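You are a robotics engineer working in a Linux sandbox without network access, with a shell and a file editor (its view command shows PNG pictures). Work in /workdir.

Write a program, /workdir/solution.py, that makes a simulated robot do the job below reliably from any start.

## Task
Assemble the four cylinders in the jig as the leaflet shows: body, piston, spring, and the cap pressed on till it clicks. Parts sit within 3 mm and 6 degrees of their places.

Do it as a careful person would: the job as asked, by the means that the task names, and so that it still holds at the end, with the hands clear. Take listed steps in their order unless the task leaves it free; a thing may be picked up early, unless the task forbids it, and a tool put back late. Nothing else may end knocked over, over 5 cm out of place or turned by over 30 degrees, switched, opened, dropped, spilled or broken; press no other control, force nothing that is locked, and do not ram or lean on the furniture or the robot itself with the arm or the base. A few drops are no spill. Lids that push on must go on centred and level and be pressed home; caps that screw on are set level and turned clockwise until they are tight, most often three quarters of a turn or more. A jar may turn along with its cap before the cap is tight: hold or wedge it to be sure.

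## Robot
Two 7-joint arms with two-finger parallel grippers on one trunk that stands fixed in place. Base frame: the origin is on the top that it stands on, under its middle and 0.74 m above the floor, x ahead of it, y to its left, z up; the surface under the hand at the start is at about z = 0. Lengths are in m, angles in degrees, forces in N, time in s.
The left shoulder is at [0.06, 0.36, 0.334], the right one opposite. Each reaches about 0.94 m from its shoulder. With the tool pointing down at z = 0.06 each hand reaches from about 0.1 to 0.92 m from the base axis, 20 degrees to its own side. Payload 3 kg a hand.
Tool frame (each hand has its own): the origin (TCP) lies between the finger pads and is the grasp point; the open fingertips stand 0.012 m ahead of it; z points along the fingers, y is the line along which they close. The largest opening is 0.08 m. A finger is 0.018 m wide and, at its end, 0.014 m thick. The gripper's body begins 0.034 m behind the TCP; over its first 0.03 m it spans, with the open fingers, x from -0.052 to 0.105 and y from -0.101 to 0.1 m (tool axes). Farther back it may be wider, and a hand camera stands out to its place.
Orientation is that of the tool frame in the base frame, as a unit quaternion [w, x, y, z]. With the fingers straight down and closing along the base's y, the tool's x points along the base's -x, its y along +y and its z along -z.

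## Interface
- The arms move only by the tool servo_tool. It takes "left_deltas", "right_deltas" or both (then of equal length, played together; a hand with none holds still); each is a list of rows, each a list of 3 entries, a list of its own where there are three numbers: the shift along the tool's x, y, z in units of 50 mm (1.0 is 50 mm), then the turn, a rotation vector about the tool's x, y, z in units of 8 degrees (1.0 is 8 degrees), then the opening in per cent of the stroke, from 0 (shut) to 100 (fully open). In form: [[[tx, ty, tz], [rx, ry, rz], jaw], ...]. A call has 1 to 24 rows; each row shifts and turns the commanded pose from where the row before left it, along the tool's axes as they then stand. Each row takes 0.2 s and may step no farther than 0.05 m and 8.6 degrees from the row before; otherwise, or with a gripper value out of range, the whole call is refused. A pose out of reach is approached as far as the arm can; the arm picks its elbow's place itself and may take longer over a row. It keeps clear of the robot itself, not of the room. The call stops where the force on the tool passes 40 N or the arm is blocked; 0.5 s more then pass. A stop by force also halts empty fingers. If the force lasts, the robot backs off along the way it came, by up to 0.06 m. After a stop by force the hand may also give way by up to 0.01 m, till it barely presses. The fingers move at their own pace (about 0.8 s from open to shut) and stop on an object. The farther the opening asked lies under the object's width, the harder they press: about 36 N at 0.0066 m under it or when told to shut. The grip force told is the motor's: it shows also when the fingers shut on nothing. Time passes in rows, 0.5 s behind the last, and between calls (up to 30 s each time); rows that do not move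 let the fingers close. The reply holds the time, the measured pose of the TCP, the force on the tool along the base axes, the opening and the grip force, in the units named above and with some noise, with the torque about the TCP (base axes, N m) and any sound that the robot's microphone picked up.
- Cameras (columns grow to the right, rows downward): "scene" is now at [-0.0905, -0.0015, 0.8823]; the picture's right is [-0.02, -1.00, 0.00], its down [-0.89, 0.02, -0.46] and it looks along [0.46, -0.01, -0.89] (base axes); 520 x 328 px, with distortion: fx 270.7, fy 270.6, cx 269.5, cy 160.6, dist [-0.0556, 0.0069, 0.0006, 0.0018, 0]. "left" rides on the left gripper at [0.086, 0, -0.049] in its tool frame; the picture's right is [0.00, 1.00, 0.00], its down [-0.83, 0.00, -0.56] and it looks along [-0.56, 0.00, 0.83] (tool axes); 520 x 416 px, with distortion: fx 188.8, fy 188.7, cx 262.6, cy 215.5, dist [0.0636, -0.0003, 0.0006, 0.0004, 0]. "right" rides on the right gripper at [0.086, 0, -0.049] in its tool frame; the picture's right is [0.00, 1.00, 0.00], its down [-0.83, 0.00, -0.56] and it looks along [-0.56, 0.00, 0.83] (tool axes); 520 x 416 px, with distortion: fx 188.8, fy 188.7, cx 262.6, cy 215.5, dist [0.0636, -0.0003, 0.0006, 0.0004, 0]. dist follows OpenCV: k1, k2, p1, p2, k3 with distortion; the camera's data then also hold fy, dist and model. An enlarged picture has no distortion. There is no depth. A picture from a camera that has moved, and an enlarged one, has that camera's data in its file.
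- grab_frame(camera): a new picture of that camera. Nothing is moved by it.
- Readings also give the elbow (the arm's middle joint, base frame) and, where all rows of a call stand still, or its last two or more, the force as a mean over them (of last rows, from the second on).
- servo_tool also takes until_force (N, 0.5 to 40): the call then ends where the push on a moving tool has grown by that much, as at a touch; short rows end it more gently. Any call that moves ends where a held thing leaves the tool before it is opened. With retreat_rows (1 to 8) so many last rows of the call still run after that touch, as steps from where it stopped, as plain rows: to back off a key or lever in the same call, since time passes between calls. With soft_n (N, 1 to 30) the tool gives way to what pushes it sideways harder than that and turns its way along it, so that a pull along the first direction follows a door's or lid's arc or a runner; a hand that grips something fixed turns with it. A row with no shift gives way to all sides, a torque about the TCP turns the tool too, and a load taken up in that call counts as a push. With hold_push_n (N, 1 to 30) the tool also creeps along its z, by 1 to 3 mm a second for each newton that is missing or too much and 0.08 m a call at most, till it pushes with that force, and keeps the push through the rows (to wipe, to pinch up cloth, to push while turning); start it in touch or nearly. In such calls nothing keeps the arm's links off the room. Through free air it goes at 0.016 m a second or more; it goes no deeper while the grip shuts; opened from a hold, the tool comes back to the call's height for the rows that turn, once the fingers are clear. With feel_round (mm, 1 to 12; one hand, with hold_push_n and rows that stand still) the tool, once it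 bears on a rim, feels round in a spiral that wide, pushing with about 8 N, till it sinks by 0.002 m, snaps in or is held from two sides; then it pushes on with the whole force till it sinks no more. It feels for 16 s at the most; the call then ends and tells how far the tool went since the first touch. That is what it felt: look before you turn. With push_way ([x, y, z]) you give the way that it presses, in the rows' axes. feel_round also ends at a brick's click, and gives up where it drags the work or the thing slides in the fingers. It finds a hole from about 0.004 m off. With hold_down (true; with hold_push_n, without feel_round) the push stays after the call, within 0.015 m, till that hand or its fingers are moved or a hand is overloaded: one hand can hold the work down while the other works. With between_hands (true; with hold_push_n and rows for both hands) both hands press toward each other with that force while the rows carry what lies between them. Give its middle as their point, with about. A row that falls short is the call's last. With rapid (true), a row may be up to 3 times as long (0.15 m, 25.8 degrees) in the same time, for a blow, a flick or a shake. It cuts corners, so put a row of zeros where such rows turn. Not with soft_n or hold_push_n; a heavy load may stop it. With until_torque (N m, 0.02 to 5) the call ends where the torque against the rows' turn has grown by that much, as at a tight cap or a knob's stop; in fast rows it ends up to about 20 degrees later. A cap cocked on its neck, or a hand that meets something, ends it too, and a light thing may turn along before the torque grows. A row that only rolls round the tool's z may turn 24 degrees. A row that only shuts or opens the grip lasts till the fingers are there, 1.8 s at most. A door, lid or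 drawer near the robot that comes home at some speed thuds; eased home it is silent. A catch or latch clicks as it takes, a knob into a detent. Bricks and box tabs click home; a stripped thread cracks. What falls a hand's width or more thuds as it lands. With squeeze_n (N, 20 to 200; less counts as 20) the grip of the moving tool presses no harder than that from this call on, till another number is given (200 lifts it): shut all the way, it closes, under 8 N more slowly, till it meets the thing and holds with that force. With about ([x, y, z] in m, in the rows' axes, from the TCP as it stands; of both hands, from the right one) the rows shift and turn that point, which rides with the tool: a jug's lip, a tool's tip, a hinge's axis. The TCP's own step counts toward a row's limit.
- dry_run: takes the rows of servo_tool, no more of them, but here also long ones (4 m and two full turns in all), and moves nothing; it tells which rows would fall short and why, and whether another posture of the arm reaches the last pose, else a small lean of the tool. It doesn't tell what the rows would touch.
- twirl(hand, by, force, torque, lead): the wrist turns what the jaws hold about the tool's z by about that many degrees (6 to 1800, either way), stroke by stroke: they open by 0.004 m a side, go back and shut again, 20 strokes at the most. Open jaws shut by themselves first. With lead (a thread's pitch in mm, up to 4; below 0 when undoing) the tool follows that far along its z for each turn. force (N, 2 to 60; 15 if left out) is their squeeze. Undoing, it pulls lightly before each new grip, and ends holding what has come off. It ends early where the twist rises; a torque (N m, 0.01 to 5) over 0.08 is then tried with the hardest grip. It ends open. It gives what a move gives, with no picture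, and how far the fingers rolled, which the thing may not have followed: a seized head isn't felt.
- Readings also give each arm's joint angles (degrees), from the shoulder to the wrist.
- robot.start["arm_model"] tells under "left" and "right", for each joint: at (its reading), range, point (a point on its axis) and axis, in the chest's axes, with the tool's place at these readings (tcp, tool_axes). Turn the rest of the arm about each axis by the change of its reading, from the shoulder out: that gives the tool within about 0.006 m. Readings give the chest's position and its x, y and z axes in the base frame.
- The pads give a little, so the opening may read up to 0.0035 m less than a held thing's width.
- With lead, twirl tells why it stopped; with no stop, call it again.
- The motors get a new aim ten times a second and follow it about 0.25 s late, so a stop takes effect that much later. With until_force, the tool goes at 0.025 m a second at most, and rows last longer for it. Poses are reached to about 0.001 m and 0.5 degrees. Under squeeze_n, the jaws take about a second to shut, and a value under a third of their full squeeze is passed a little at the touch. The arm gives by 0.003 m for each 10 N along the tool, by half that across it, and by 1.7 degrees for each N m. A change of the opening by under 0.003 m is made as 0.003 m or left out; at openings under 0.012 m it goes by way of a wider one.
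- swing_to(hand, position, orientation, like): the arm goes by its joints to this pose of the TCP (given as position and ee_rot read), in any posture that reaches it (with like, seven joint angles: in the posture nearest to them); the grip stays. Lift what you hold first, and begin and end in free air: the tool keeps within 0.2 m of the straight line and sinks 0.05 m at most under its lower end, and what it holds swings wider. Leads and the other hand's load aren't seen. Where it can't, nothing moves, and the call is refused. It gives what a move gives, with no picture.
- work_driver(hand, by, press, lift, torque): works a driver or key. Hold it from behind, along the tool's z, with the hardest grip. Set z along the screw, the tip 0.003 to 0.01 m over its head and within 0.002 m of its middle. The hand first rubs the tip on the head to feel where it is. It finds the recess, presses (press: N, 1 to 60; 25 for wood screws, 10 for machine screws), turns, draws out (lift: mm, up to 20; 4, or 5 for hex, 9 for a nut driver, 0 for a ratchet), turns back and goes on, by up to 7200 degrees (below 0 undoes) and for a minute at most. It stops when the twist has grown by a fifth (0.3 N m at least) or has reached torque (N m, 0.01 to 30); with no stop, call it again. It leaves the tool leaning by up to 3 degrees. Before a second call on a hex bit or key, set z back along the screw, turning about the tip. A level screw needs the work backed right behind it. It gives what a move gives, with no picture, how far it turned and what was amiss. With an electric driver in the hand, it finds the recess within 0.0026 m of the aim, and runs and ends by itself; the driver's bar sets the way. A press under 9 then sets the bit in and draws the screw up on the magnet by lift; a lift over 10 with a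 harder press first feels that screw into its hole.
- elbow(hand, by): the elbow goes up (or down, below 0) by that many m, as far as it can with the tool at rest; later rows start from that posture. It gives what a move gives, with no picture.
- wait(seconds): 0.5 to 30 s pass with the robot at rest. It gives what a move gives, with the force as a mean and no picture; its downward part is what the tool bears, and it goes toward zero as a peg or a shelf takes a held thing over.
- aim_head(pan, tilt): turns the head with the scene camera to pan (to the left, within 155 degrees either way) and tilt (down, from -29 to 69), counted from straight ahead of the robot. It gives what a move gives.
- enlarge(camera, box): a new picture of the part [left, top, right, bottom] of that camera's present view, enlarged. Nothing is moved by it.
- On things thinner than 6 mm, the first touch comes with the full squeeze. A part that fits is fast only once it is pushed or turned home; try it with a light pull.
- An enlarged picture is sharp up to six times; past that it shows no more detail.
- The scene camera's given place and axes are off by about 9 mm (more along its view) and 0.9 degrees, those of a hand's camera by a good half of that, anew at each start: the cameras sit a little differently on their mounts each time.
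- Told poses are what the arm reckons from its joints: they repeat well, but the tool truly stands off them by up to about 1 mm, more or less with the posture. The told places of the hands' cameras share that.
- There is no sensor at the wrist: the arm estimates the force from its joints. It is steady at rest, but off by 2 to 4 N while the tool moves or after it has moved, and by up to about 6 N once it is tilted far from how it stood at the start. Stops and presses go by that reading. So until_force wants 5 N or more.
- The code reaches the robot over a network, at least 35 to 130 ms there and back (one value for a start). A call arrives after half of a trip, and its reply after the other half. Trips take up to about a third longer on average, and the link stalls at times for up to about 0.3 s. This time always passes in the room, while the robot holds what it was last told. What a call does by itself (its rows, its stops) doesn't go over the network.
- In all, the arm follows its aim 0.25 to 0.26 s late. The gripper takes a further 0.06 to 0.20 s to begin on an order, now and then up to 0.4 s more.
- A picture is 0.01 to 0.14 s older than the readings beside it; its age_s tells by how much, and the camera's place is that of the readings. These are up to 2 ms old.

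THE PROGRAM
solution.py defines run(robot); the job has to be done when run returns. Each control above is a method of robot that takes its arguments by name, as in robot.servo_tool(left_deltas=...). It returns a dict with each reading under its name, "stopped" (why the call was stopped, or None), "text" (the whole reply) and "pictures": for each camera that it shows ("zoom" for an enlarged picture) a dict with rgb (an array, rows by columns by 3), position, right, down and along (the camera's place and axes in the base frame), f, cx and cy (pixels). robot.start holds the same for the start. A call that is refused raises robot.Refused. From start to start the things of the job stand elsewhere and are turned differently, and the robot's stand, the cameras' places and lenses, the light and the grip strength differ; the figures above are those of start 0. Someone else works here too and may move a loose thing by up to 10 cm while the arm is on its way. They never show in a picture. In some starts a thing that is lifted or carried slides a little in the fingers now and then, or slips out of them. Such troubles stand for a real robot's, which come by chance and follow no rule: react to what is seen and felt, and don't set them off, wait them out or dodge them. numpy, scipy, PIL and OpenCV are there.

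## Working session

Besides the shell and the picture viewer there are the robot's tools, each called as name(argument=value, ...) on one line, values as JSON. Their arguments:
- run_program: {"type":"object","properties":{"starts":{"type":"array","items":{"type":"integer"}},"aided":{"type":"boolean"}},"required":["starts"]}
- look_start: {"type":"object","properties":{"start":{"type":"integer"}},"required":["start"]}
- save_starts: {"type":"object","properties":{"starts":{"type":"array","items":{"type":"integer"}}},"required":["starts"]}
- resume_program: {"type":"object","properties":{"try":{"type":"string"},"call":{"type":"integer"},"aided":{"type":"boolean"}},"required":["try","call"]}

Start 0 reads:
time: 0.0
left_position: [0.554, 0.3323, 0.3209]
left_ee_rot: [0.0, 0.0, 1.0, 0.0]
left_ft_force: [0.0, 0.0, 0.0]
left_moment: [0.0, 0.0, 0.0]
left_opening: 0.08
left_grip_force: 0.1
left_joint angles: [-0.5, -8.3, 3.6, 129.8, 0.6, 58.4, 2.7]
left_elbow: [0.0961, 0.355, 0.659]
right_position: [0.6647, -0.1552, 0.2822]
right_ee_rot: [0.0, 0.0, 1.0, 0.0]
right_ft_force: [0.0, 0.0, 0.0]
right_moment: [0.0, 0.0, 0.0]
right_opening: 0.08
right_grip_force: 0.1
right_joint angles: [14.1, 18.1, 5.1, 101.8, -1.8, 60.2, 19.9]
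right_elbow: [0.2291, -0.3099, 0.609]
chest position: [0.0001, 0.0001, 0.3337]
chest axes: [[1.0, 0.0, 0.0], [0.0, 1.0, 0.0], [0.0, 0.0, 1.0]]
head pan, tilt: [-1.2, 62.6]
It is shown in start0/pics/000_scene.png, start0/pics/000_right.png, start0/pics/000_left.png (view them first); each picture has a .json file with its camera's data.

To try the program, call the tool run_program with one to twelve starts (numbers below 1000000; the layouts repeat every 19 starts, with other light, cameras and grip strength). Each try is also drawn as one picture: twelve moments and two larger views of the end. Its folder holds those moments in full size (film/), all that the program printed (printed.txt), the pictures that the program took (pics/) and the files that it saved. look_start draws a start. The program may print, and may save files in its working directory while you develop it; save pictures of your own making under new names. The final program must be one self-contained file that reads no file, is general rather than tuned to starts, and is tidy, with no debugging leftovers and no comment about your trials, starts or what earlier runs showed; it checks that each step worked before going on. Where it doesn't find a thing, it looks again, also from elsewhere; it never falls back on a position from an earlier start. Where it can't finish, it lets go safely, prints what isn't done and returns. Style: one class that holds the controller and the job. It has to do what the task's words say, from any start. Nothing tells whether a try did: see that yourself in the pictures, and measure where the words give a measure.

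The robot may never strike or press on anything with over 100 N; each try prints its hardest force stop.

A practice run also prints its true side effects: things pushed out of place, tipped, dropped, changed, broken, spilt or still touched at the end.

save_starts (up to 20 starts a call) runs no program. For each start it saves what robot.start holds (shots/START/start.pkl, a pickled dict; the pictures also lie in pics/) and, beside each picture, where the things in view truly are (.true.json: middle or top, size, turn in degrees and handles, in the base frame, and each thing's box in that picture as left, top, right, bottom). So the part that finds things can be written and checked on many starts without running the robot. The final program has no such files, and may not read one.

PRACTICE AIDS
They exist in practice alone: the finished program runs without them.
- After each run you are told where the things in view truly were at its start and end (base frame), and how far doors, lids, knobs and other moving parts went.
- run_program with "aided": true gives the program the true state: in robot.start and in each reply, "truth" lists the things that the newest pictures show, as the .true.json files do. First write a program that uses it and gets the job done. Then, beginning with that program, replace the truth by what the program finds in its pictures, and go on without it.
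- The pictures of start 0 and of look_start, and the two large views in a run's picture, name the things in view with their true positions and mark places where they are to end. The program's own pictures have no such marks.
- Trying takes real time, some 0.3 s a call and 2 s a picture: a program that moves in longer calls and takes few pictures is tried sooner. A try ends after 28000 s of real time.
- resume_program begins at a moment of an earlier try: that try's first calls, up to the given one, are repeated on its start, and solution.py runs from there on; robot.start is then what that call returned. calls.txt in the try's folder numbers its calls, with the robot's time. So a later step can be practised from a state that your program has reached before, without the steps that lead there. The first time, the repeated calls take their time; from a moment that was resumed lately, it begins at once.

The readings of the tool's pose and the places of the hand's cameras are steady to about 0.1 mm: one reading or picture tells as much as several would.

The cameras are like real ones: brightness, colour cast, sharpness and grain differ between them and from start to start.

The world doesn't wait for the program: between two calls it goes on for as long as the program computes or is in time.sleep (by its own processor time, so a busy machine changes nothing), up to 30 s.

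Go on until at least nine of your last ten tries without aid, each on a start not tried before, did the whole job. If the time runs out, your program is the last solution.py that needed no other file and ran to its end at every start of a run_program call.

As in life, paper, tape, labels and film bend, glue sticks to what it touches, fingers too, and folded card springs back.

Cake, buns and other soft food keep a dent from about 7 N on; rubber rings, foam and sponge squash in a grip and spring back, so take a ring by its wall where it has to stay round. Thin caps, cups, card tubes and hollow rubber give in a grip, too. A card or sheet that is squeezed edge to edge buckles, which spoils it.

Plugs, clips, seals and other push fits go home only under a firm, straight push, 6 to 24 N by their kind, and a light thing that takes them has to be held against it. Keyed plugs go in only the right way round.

```bash
cd /workdir; ls -laR . | head -60; cat start0/pics/*.json; nproc; free -g; python3 -c "import cv2, numpy, scipy; print(cv2.__version__, numpy.__version__, scipy.__version__)"
```

```text
.:
total 16
drwxr-xr-x  4 agent agent 4096 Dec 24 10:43 .
drwxr-xr-x 22 root  root  4096 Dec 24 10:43 ..
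drwxr-xr-x  2 agent agent 4096 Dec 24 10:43 pics
drwxr-xr-x  3 agent agent 4096 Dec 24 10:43 start0

./pics:
total 8
drwxr-xr-x 2 agent agent 4096 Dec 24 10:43 .
drwxr-xr-x 4 agent agent 4096 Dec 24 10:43 ..

./start0:
total 12
drwxr-xr-x 3 agent agent 4096 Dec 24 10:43 .
drwxr-xr-x 4 agent agent 4096 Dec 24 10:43 ..
drwxr-xr-x 2 agent agent 4096 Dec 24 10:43 pics

./start0/pics:
total 848
drwxr-xr-x 2 agent agent   4096 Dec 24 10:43 .
drwxr-xr-x 3 agent agent   4096 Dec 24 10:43 ..
-rw-r--r-- 1 agent agent    272 Jan  1  1970 000_left.json
-rw-r--r-- 1 agent agent 301636 Jan  1  1970 000_left.png
-rw-r--r-- 1 agent agent    275 Jan  1  1970 000_right.json
-rw-r--r-- 1 agent agent 295919 Jan  1  1970 000_right.png
-rw-r--r-- 1 agent agent    279 Jan  1  1970 000_scene.json
-rw-r--r-- 1 agent agent 243251 Jan  1  1970 000_scene.png
{"position": [0.4674, 0.3323, 0.3694], "right": [-0.0018, 1.0, -0.002], "down": [0.827, 0.0027, 0.5621], "along": [0.5621, -0.0005, -0.827], "f": 188.8, "cx": 262.6, "cy": 215.5, "fy": 188.7, "dist": [0.0636, -0.0003, 0.0006, 0.0004, 0], "model": "radial", "age_s": 0.037}{"position": [0.5788, -0.1542, 0.3304], "right": [-0.0023, 1.0, -0.0013], "down": [0.8274, 0.0026, 0.5615], "along": [0.5615, 0.0002, -0.8274], "f": 188.8, "cx": 262.6, "cy": 215.5, "fy": 188.7, "dist": [0.0636, -0.0003, 0.0006, 0.0004, 0], "model": "radial", "age_s": 0.041}{"position": [-0.0905, -0.0015, 0.8823], "right": [-0.0215, -0.9998, 0.0], "down": [-0.8874, 0.0191, -0.4606], "along": [0.4605, -0.0099, -0.8876], "f": 270.7, "cx": 269.5, "cy": 160.6, "fy": 270.6, "dist": [-0.0556, 0.0069, 0.0006, 0.0018, 0], "model": "radial", "age_s": 0.024}2
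               total        used        free      shared  buff/cache   available
Mem:               3           0           3           0           0           3
Swap:              0           0           0
4.12.0 2.3.5 1.16.1
```

View /workdir/start0/pics/000_scene.png

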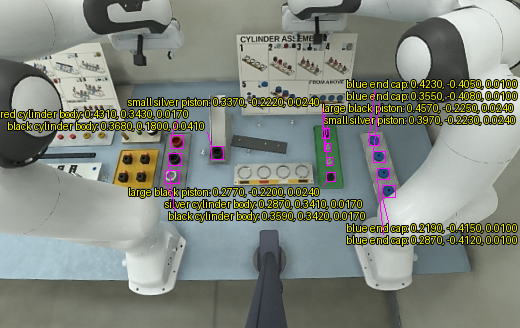

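View /workdir/start0/pics/000_right.png

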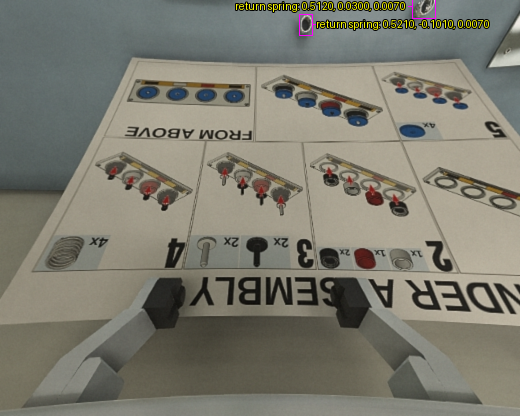

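View /workdir/start0/pics/000_left.png

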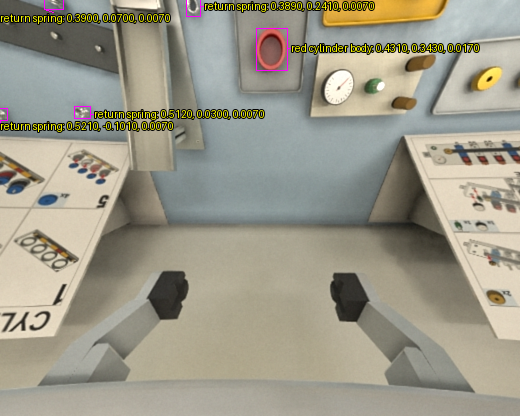

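save_starts(starts=[0,1,2,3,4,5,6,7,8,9,10,11,12,13,14,15,16,17,18])

```text
shots/0: start.pkl, pics/000_scene.true.json, pics/000_right.true.json, pics/000_left.true.json
shots/1: start.pkl, pics/000_scene.true.json, pics/000_right.true.json, pics/000_left.true.json
shots/2: start.pkl, pics/000_scene.true.json, pics/000_right.true.json, pics/000_left.true.json
shots/3: start.pkl, pics/000_scene.true.json, pics/000_right.true.json, pics/000_left.true.json
shots/4: start.pkl, pics/000_scene.true.json, pics/000_right.true.json, pics/000_left.true.json
shots/5: start.pkl, pics/000_scene.true.json, pics/000_right.true.json, pics/000_left.true.json
shots/6: start.pkl, pics/000_scene.true.json, pics/000_right.true.json, pics/000_left.true.json
shots/7: start.pkl, pics/000_scene.true.json, pics/000_right.true.json, pics/000_left.true.json
shots/8: start.pkl, pics/000_scene.true.json, pics/000_right.true.json, pics/000_left.true.json
shots/9: start.pkl, pics/000_scene.true.json, pics/000_right.true.json, pics/000_left.true.json
shots/10: start.pkl, pics/000_scene.true.json, pics/000_right.true.json, pics/000_left.true.json
shots/11: start.pkl, pics/000_scene.true.json, pics/000_right.true.json, pics/000_left.true.json
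shots/12: start.pkl, pics/000_scene.true.json, pics/000_right.true.json, pics/000_left.true.json
shots/13: start.pkl, pics/000_scene.true.json, pics/000_right.true.json, pics/000_left.true.json
shots/14: start.pkl, pics/000_scene.true.json, pics/000_right.true.json, pics/000_left.true.json
shots/15: start.pkl, pics/000_scene.true.json, pics/000_right.true.json, pics/000_left.true.json
shots/16: start.pkl, pics/000_scene.true.json, pics/000_right.true.json, pics/000_left.true.json
shots/17: start.pkl, pics/000_scene.true.json, pics/000_right.true.json, pics/000_left.true.json
shots/18: start.pkl, pics/000_scene.true.json, pics/000_right.true.json, pics/000_left.true.json
```

look_start(start=1)

```text
time: 0.0
left_position: [0.5086, 0.468, 0.334]
left_ee_rot: [0.0, 0.0, 1.0, 0.0]
left_ft_force: [0.0, 0.0, 0.0]
left_moment: [0.0, 0.0, 0.0]
left_opening: 0.0799
left_grip_force: 0.1
left_joint angles: [-13.3, -14.7, -0.2, 134.5, -0.1, 60.2, -13.4]
left_elbow: [0.0591, 0.3599, 0.6611]
right_position: [0.6423, 0.0334, 0.2699]
right_ee_rot: [0.0, -0.001, 1.0, 0.0]
right_ft_force: [0.0, 0.0, 0.0]
right_moment: [0.0, 0.0, 0.0]
right_opening: 0.0799
right_grip_force: 0.1
right_joint angles: [29.6, 30.7, 5.7, 84.4, -3.2, 65.1, 35.7]
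right_elbow: [0.2581, -0.238, 0.5639]
chest position: [0.0, 0.0001, 0.334]
chest axes: [[1.0, 0.0004, 0.0], [-0.0004, 1.0, 0.0], [0.0, 0.0, 1.0]]
head pan, tilt: [-0.2, 60.1]
pictures: runs/002_start1/pics/000_scene.png, runs/002_start1/pics/000_right.png, runs/002_start1/pics/000_left.png
```

```bash
cd /workdir; ls -R shots/0 runs; for c in scene right left; do cat shots/0/pics/000_$c.true.json; echo; done; python3 -c "
import pickle
d=pickle.load(open('shots/0/start.pkl','rb'))
for k,v in d.items():
    if k=='pictures':
        for c,p in v.items(): print(c,{a:(b if a!='rgb' else b.shape) for a,b in p.items()})
    else: print(k,repr(v))
"
```

```text
runs:
002_start1

runs/002_start1:
pics

runs/002_start1/pics:
000_left.json
000_left.png
000_right.json
000_right.png
000_scene.json
000_scene.png

shots/0:
pics
start.pkl

shots/0/pics:
000_left.json
000_left.png
000_left.true.json
000_right.json
000_right.png
000_right.true.json
000_scene.json
000_scene.png
000_scene.true.json
{"time_s": 0.0, "things": [{"name": "black cylinder body", "centre": [0.368, 0.18, 0.041], "size": [0.04, 0.04, 0.025], "yaw": -90.0, "tilt": 0, "foot_top_z": [0.028, 0.053], "box": [211, 146, 223, 159]}, {"name": "small silver piston", "centre": [0.397, -0.223, 0.024], "size": [0.023, 0.023, 0.039], "yaw": -91.0, "tilt": 0, "foot_top_z": [0.004, 0.043], "box": [324, 143, 330, 151]}, {"name": "return spring", "centre": [0.39, 0.07, 0.007], "size": [0.014, 0.014, 0.014], "yaw": 67.0, "tilt": 90, "foot_top_z": [-0.003, 0.016]}, {"name": "red cylinder body", "centre": [0.431, 0.343, 0.017], "size": [0.04, 0.04, 0.025], "yaw": -89.0, "tilt": 0, "foot_top_z": [0.004, 0.029], "box": [171, 135, 183, 148]}, {"name": "large black piston", "centre": [0.277, -0.22, 0.024], "size": [0.029, 0.029, 0.039],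 "yaw": -91.0, "tilt": 0, "foot_top_z": [0.004, 0.043], "box": [326, 172, 335, 181]}, {"name": "return spring", "centre": [0.521, -0.101, 0.007], "size": [0.014, 0.014, 0.014], "yaw": -16.0, "tilt": 0, "foot_top_z": [0.0, 0.014]}, {"name": "silver cylinder body", "centre": [0.287, 0.341, 0.017], "size": [0.04, 0.04, 0.025], "yaw": -89.0, "tilt": 0, "foot_top_z": [0.004, 0.029], "box": [165, 170, 179, 183]}, {"name": "large black piston", "centre": [0.457, -0.225, 0.024], "size": [0.029, 0.029, 0.039], "yaw": -91.0, "tilt": 0, "foot_top_z": [0.004, 0.043], "box": [322, 128, 329, 138]}, {"name": "return spring", "centre": [0.389, 0.241, 0.007], "size": [0.014, 0.014, 0.014], "yaw": -171.0, "tilt": 0, "foot_top_z": [0.0, 0.014]}, {"name": "black cylinder body", "centre": [0.359, 0.342, 0.017], "size": [0.04, 0.04, 0.025], "yaw": -89.0, "tilt": 0, "foot_top_z": [0.004, 0.029], "box": [168, 153, 181, 165]}, {"name": "small silver piston", "centre": [0.337, -0.222, 0.024], "size": [0.023, 0.023, 0.039], "yaw": -91.0, "tilt": 0, "foot_top_z": [0.004, 0.043], "box": [326, 157, 332, 165]}, {"name": "return spring", "centre": [0.512, 0.03, 0.007], "size": [0.014, 0.014, 0.014], "yaw": 144.0, "tilt": 0, "foot_top_z": [0.0, 0.014]}, {"name": "blue end cap", "centre": [0.219, -0.415, 0.01], "size": [0.04, 0.04, 0.012], "yaw": -87.0, "tilt": 0, "foot_top_z": [0.004, 0.016], "box": [382, 185, 395, 197]}, {"name": "blue end cap", "centre": [0.287, -0.412, 0.01], "size": [0.04, 0.04, 0.012], "yaw": -87.0, "tilt": 0, "foot_top_z": [0.004, 0.016], "box": [377, 168, 389, 179]}, {"name": "blue end cap", "centre": [0.355, -0.408, 0.01], "size": [0.04, 0.04, 0.012], "yaw": -87.0, "tilt": 0, "foot_top_z": [0.004, 0.016], "box": [373, 151, 385, 162]}, {"name": "blue end cap", "centre": [0.423, -0.405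, 0.01], "size": [0.04, 0.04, 0.012], "yaw": -87.0, "tilt": 0, "foot_top_z": [0.004, 0.016], "box": [369, 135, 379, 145]}]}
{"time_s": 0.0, "things": [{"name": "black cylinder body", "centre": [0.368, 0.18, 0.041], "size": [0.04, 0.04, 0.025], "yaw": -90.0, "tilt": 0, "foot_top_z": [0.028, 0.053]}, {"name": "small silver piston", "centre": [0.397, -0.223, 0.024], "size": [0.023, 0.023, 0.039], "yaw": -91.0, "tilt": 0, "foot_top_z": [0.004, 0.043]}, {"name": "return spring", "centre": [0.39, 0.07, 0.007], "size": [0.014, 0.014, 0.014], "yaw": 67.0, "tilt": 90, "foot_top_z": [-0.003, 0.016]}, {"name": "red cylinder body", "centre": [0.431, 0.343, 0.017], "size": [0.04, 0.04, 0.025], "yaw": -89.0, "tilt": 0, "foot_top_z": [0.004, 0.029]}, {"name": "large black piston", "centre": [0.277, -0.22, 0.024], "size": [0.029, 0.029, 0.039], "yaw": -91.0, "tilt": 0, "foot_top_z": [0.004, 0.043]}, {"name": "return spring", "centre": [0.521, -0.101, 0.007], "size": [0.014, 0.014, 0.014], "yaw": -16.0, "tilt": 0, "foot_top_z": [0.0, 0.014], "box": [299, 14, 312, 35]}, {"name": "silver cylinder body", "centre": [0.287, 0.341, 0.017], "size": [0.04, 0.04, 0.025], "yaw": -89.0, "tilt": 0, "foot_top_z": [0.004, 0.029]}, {"name": "large black piston", "centre": [0.457, -0.225, 0.024], "size": [0.029, 0.029, 0.039], "yaw": -91.0, "tilt": 0, "foot_top_z": [0.004, 0.043]}, {"name": "return spring", "centre": [0.389, 0.241, 0.007], "size": [0.014, 0.014, 0.014], "yaw": -171.0, "tilt": 0, "foot_top_z": [0.0, 0.014]}, {"name": "black cylinder body", "centre": [0.359, 0.342, 0.017], "size": [0.04, 0.04, 0.025], "yaw": -89.0, "tilt": 0, "foot_top_z": [0.004, 0.029]}, {"name": "small silver piston", "centre": [0.337, -0.222, 0.024], "size": [0.023, 0.023, 0.039], "yaw": -91.0, "tilt": 0, "foot_top_z":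 [0.004, 0.043]}, {"name": "return spring", "centre": [0.512, 0.03, 0.007], "size": [0.014, 0.014, 0.014], "yaw": 144.0, "tilt": 0, "foot_top_z": [0.0, 0.014], "box": [412, -4, 435, 18]}, {"name": "blue end cap", "centre": [0.219, -0.415, 0.01], "size": [0.04, 0.04, 0.012], "yaw": -87.0, "tilt": 0, "foot_top_z": [0.004, 0.016]}, {"name": "blue end cap", "centre": [0.287, -0.412, 0.01], "size": [0.04, 0.04, 0.012], "yaw": -87.0, "tilt": 0, "foot_top_z": [0.004, 0.016]}, {"name": "blue end cap", "centre": [0.355, -0.408, 0.01], "size": [0.04, 0.04, 0.012], "yaw": -87.0, "tilt": 0, "foot_top_z": [0.004, 0.016]}, {"name": "blue end cap", "centre": [0.423, -0.405, 0.01], "size": [0.04, 0.04, 0.012], "yaw": -87.0, "tilt": 0, "foot_top_z": [0.004, 0.016]}]}
{"time_s": 0.0, "things": [{"name": "black cylinder body", "centre": [0.368, 0.18, 0.041], "size": [0.04, 0.04, 0.025], "yaw": -90.0, "tilt": 0, "foot_top_z": [0.028, 0.053]}, {"name": "small silver piston", "centre": [0.397, -0.223, 0.024], "size": [0.023, 0.023, 0.039], "yaw": -91.0, "tilt": 0, "foot_top_z": [0.004, 0.043]}, {"name": "return spring", "centre": [0.39, 0.07, 0.007], "size": [0.014, 0.014, 0.014], "yaw": 67.0, "tilt": 90, "foot_top_z": [-0.003, 0.016], "box": [44, -15, 63, 9]}, {"name": "red cylinder body", "centre": [0.431, 0.343, 0.017], "size": [0.04, 0.04, 0.025], "yaw": -89.0, "tilt": 0, "foot_top_z": [0.004, 0.029], "box": [256, 28, 287, 70]}, {"name": "large black piston", "centre": [0.277, -0.22, 0.024], "size": [0.029, 0.029, 0.039], "yaw": -91.0, "tilt": 0, "foot_top_z": [0.004, 0.043]}, {"name": "return spring", "centre": [0.521, -0.101, 0.007], "size": [0.014, 0.014, 0.014], "yaw": -16.0, "tilt": 0, "foot_top_z": [0.0, 0.014], "box": [-14, 108, 7, 120]}, {"name": "silver cylinder body", "centre":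 [0.287, 0.341, 0.017], "size": [0.04, 0.04, 0.025], "yaw": -89.0, "tilt": 0, "foot_top_z": [0.004, 0.029]}, {"name": "large black piston", "centre": [0.457, -0.225, 0.024], "size": [0.029, 0.029, 0.039], "yaw": -91.0, "tilt": 0, "foot_top_z": [0.004, 0.043]}, {"name": "return spring", "centre": [0.389, 0.241, 0.007], "size": [0.014, 0.014, 0.014], "yaw": -171.0, "tilt": 0, "foot_top_z": [0.0, 0.014], "box": [186, -3, 200, 16]}, {"name": "black cylinder body", "centre": [0.359, 0.342, 0.017], "size": [0.04, 0.04, 0.025], "yaw": -89.0, "tilt": 0, "foot_top_z": [0.004, 0.029]}, {"name": "small silver piston", "centre": [0.337, -0.222, 0.024], "size": [0.023, 0.023, 0.039], "yaw": -91.0, "tilt": 0, "foot_top_z": [0.004, 0.043]}, {"name": "return spring", "centre": [0.512, 0.03, 0.007], "size": [0.014, 0.014, 0.014], "yaw": 144.0, "tilt": 0, "foot_top_z": [0.0, 0.014], "box": [74, 106, 90, 118]}, {"name": "blue end cap", "centre": [0.219, -0.415, 0.01], "size": [0.04, 0.04, 0.012], "yaw": -87.0, "tilt": 0, "foot_top_z": [0.004, 0.016]}, {"name": "blue end cap", "centre": [0.287, -0.412, 0.01], "size": [0.04, 0.04, 0.012], "yaw": -87.0, "tilt": 0, "foot_top_z": [0.004, 0.016]}, {"name": "blue end cap", "centre": [0.355, -0.408, 0.01], "size": [0.04, 0.04, 0.012], "yaw": -87.0, "tilt": 0, "foot_top_z": [0.004, 0.016]}, {"name": "blue end cap", "centre": [0.423, -0.405, 0.01], "size": [0.04, 0.04, 0.012], "yaw": -87.0, "tilt": 0, "foot_top_z": [0.004, 0.016]}]}
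stopped None
text 'time: 0.0\nleft_position: [0.554, 0.3323, 0.3209]\nleft_ee_rot: [0.0, 0.0, 1.0, 0.0]\nleft_ft_force: [0.0, 0.0, 0.0]\nleft_moment: [0.0, 0.0, 0.0]\nleft_opening: 0.08\nleft_grip_force: 0.1\nleft_joint angles: [-0.5, -8.3, 3.6, 129.8, 0.6, 58.4, 2.7]\nleft_elbow: [0.0961, 0.355, 0.659]\nright_position: [0.6647, -0.1552, 0.2822]\nright_ee_rot: [0.0, 0.0, 1.0, 0.0]\nright_ft_force: [0.0, 0.0, 0.0]\nright_moment: [0.0, 0.0, 0.0]\nright_opening: 0.08\nright_grip_force: 0.1\nright_joint angles: [14.1, 18.1, 5.1, 101.8, -1.8, 60.2, 19.9]\nright_elbow: [0.2291, -0.3099, 0.609]\nchest position: [0.0001, 0.0001, 0.3337]\nchest axes: [[1.0, 0.0, 0.0], [0.0, 1.0, 0.0], [0.0, 0.0, 1.0]]\nhead pan, tilt: [-1.2, 62.6]'
time 0.0
left_position [0.554, 0.3323, 0.3209]
left_ee_rot [0.0, 0.0, 1.0, 0.0]
left_ft_force [0.0, 0.0, 0.0]
left_moment [0.0, 0.0, 0.0]
left_opening 0.08
left_grip_force 0.1
left_joint angles [-0.5, -8.3, 3.6, 129.8, 0.6, 58.4, 2.7]
left_elbow [0.0961, 0.355, 0.659]
right_position [0.6647, -0.1552, 0.2822]
right_ee_rot [0.0, 0.0, 1.0, 0.0]
right_ft_force [0.0, 0.0, 0.0]
right_moment [0.0, 0.0, 0.0]
right_opening 0.08
right_grip_force 0.1
right_joint angles [14.1, 18.1, 5.1, 101.8, -1.8, 60.2, 19.9]
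right_elbow [0.2291, -0.3099, 0.609]
chest position [0.0001, 0.0001, 0.3337]
chest axes [[1.0, 0.0, 0.0], [0.0, 1.0, 0.0], [0.0, 0.0, 1.0]]
head pan, tilt [-1.2, 62.6]
scene {'position': array([-0.0905, -0.0015,  0.8823]), 'right': array([-0.0215, -0.9998,  0.    ]), 'down': array([-0.8874,  0.0191, -0.4606]), 'along': array([ 0.4605, -0.0099, -0.8876]), 'f': 270.7, 'cx': 269.5, 'cy': 160.6, 'fy': 270.6, 'dist': array([-0.0556,  0.0069,  0.0006,  0.0018,  0.    ]), 'model': 'radial', 'age_s': 0.024, 'rgb': (328, 520, 3)}
right {'position': array([ 0.5788, -0.1542,  0.3304]), 'right': array([-0.0023,  1.    , -0.0013]), 'down': array([0.8274, 0.0026, 0.5615]), 'along': array([ 5.615e-01,  2.000e-04, -8.274e-01]), 'f': 188.8, 'cx': 262.6, 'cy': 215.5, 'fy': 188.7, 'dist': array([ 0.0636, -0.0003,  0.0006,  0.0004,  0.    ]), 'model': 'radial', 'age_s': 0.041, 'rgb': (416, 520, 3)}
left {'position': array([0.4674, 0.3323, 0.3694]), 'right': array([-0.0018,  1.    , -0.002 ]), 'down': array([0.827 , 0.0027, 0.5621]), 'along': array([ 5.621e-01, -5.000e-04, -8.270e-01]), 'f': 188.8, 'cx': 262.6, 'cy': 215.5, 'fy': 188.7, 'dist': array([ 0.0636, -0.0003,  0.0006,  0.0004,  0.    ]), 'model': 'radial', 'age_s': 0.037, 'rgb': (416, 520, 3)}
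arm_model {'left': {'at': [-0.48, -8.28, 3.58, 129.84, 0.64, 58.38, 2.71], 'range': [[-164.0, 164.0], [-99.0, 99.0], [-164.0, 164.0], [6.0, 174.0], [-164.0, 164.0], [-33.0, 179.0], [-209.0, 119.0]], 'point': [[0.06, 0.36, 0.0], [0.06, 0.36, 0.0], [0.0145, 0.3596, 0.3127], [0.096, 0.3552, 0.3246], [0.4659, 0.3366, 0.1938], [0.4659, 0.3366, 0.1938], [0.5539, 0.3323, 0.0869]], 'axis': [[0.0, 0.0, -1.0], [-0.0085, 1.0, 0.0], [0.144, 0.0012, -0.9896], [0.0534, 0.9985, 0.009], [-0.851, 0.0408, 0.5236], [0.0475, 0.9989, -0.0005], [-0.0009, 0.0005, 1.0]], 'slides': [False, False, False, False, False, False, False], 'tcp': [0.554, 0.3323, -0.0131], 'tool_axes': [[-1.0, 0.0004, -0.0009], [0.0004, 1.0, -0.0005], [0.0009, -0.0005, -1.0]]}, 'right': {'at': [14.14, 18.12, 5.09, 101.79, -1.82, 60.17, 19.87], 'range': [[-164.0, 164.0], [-99.0, 99.0], [-164.0, 164.0], [6.0, 174.0], [-164.0, 164.0], [-33.0, 179.0], [-209.0, 119.0]], 'point': [[0.06, -0.36, 0.0], [0.06, -0.36, 0.0], [0.1553, -0.336, 0.3004], [0.2292, -0.3098, 0.2748], [0.582, -0.185, 0.1553], [0.582, -0.185, 0.1553], [0.6647, -0.1551, 0.0483]], 'axis': [[0.0, 0.0, 1.0], [-0.2443, 0.9697, 0.0], [0.3016, 0.076, 0.9504], [-0.3251, 0.9453, 0.0276], [0.8158, 0.2951, -0.4974], [-0.3401, 0.9404, 0.0001], [0.0, 0.0001, -1.0]], 'slides': [False, False, False, False, False, False, False], 'tcp': [0.6647, -0.1551, -0.0517], 'tool_axes': [[-1.0, -0.0002, 0.0], [-0.0002, 1.0, 0.0001], [0.0, 0.0001, -1.0]]}}
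```

```bash
cd /workdir; mkdir -p v; python3 -c "
import cv2,numpy as np
ims=[cv2.imread(f'shots/{i}/pics/000_scene.png') for i in range(19)]
ims.append(ims[0]*0)
for k in range(0,20,9):
    s=ims[k:k+9]
    while len(s)<9: s.append(ims[0]*0)
    cv2.imwrite(f'v/m{k}.png',np.vstack([np.hstack(s[j:j+3]) for j in range(0,9,3)]))
cv2.imwrite('v/s0.png',cv2.resize(ims[0],None,fx=3,fy=3,interpolation=cv2.INTER_CUBIC))
"
```

```text
(no output)
```

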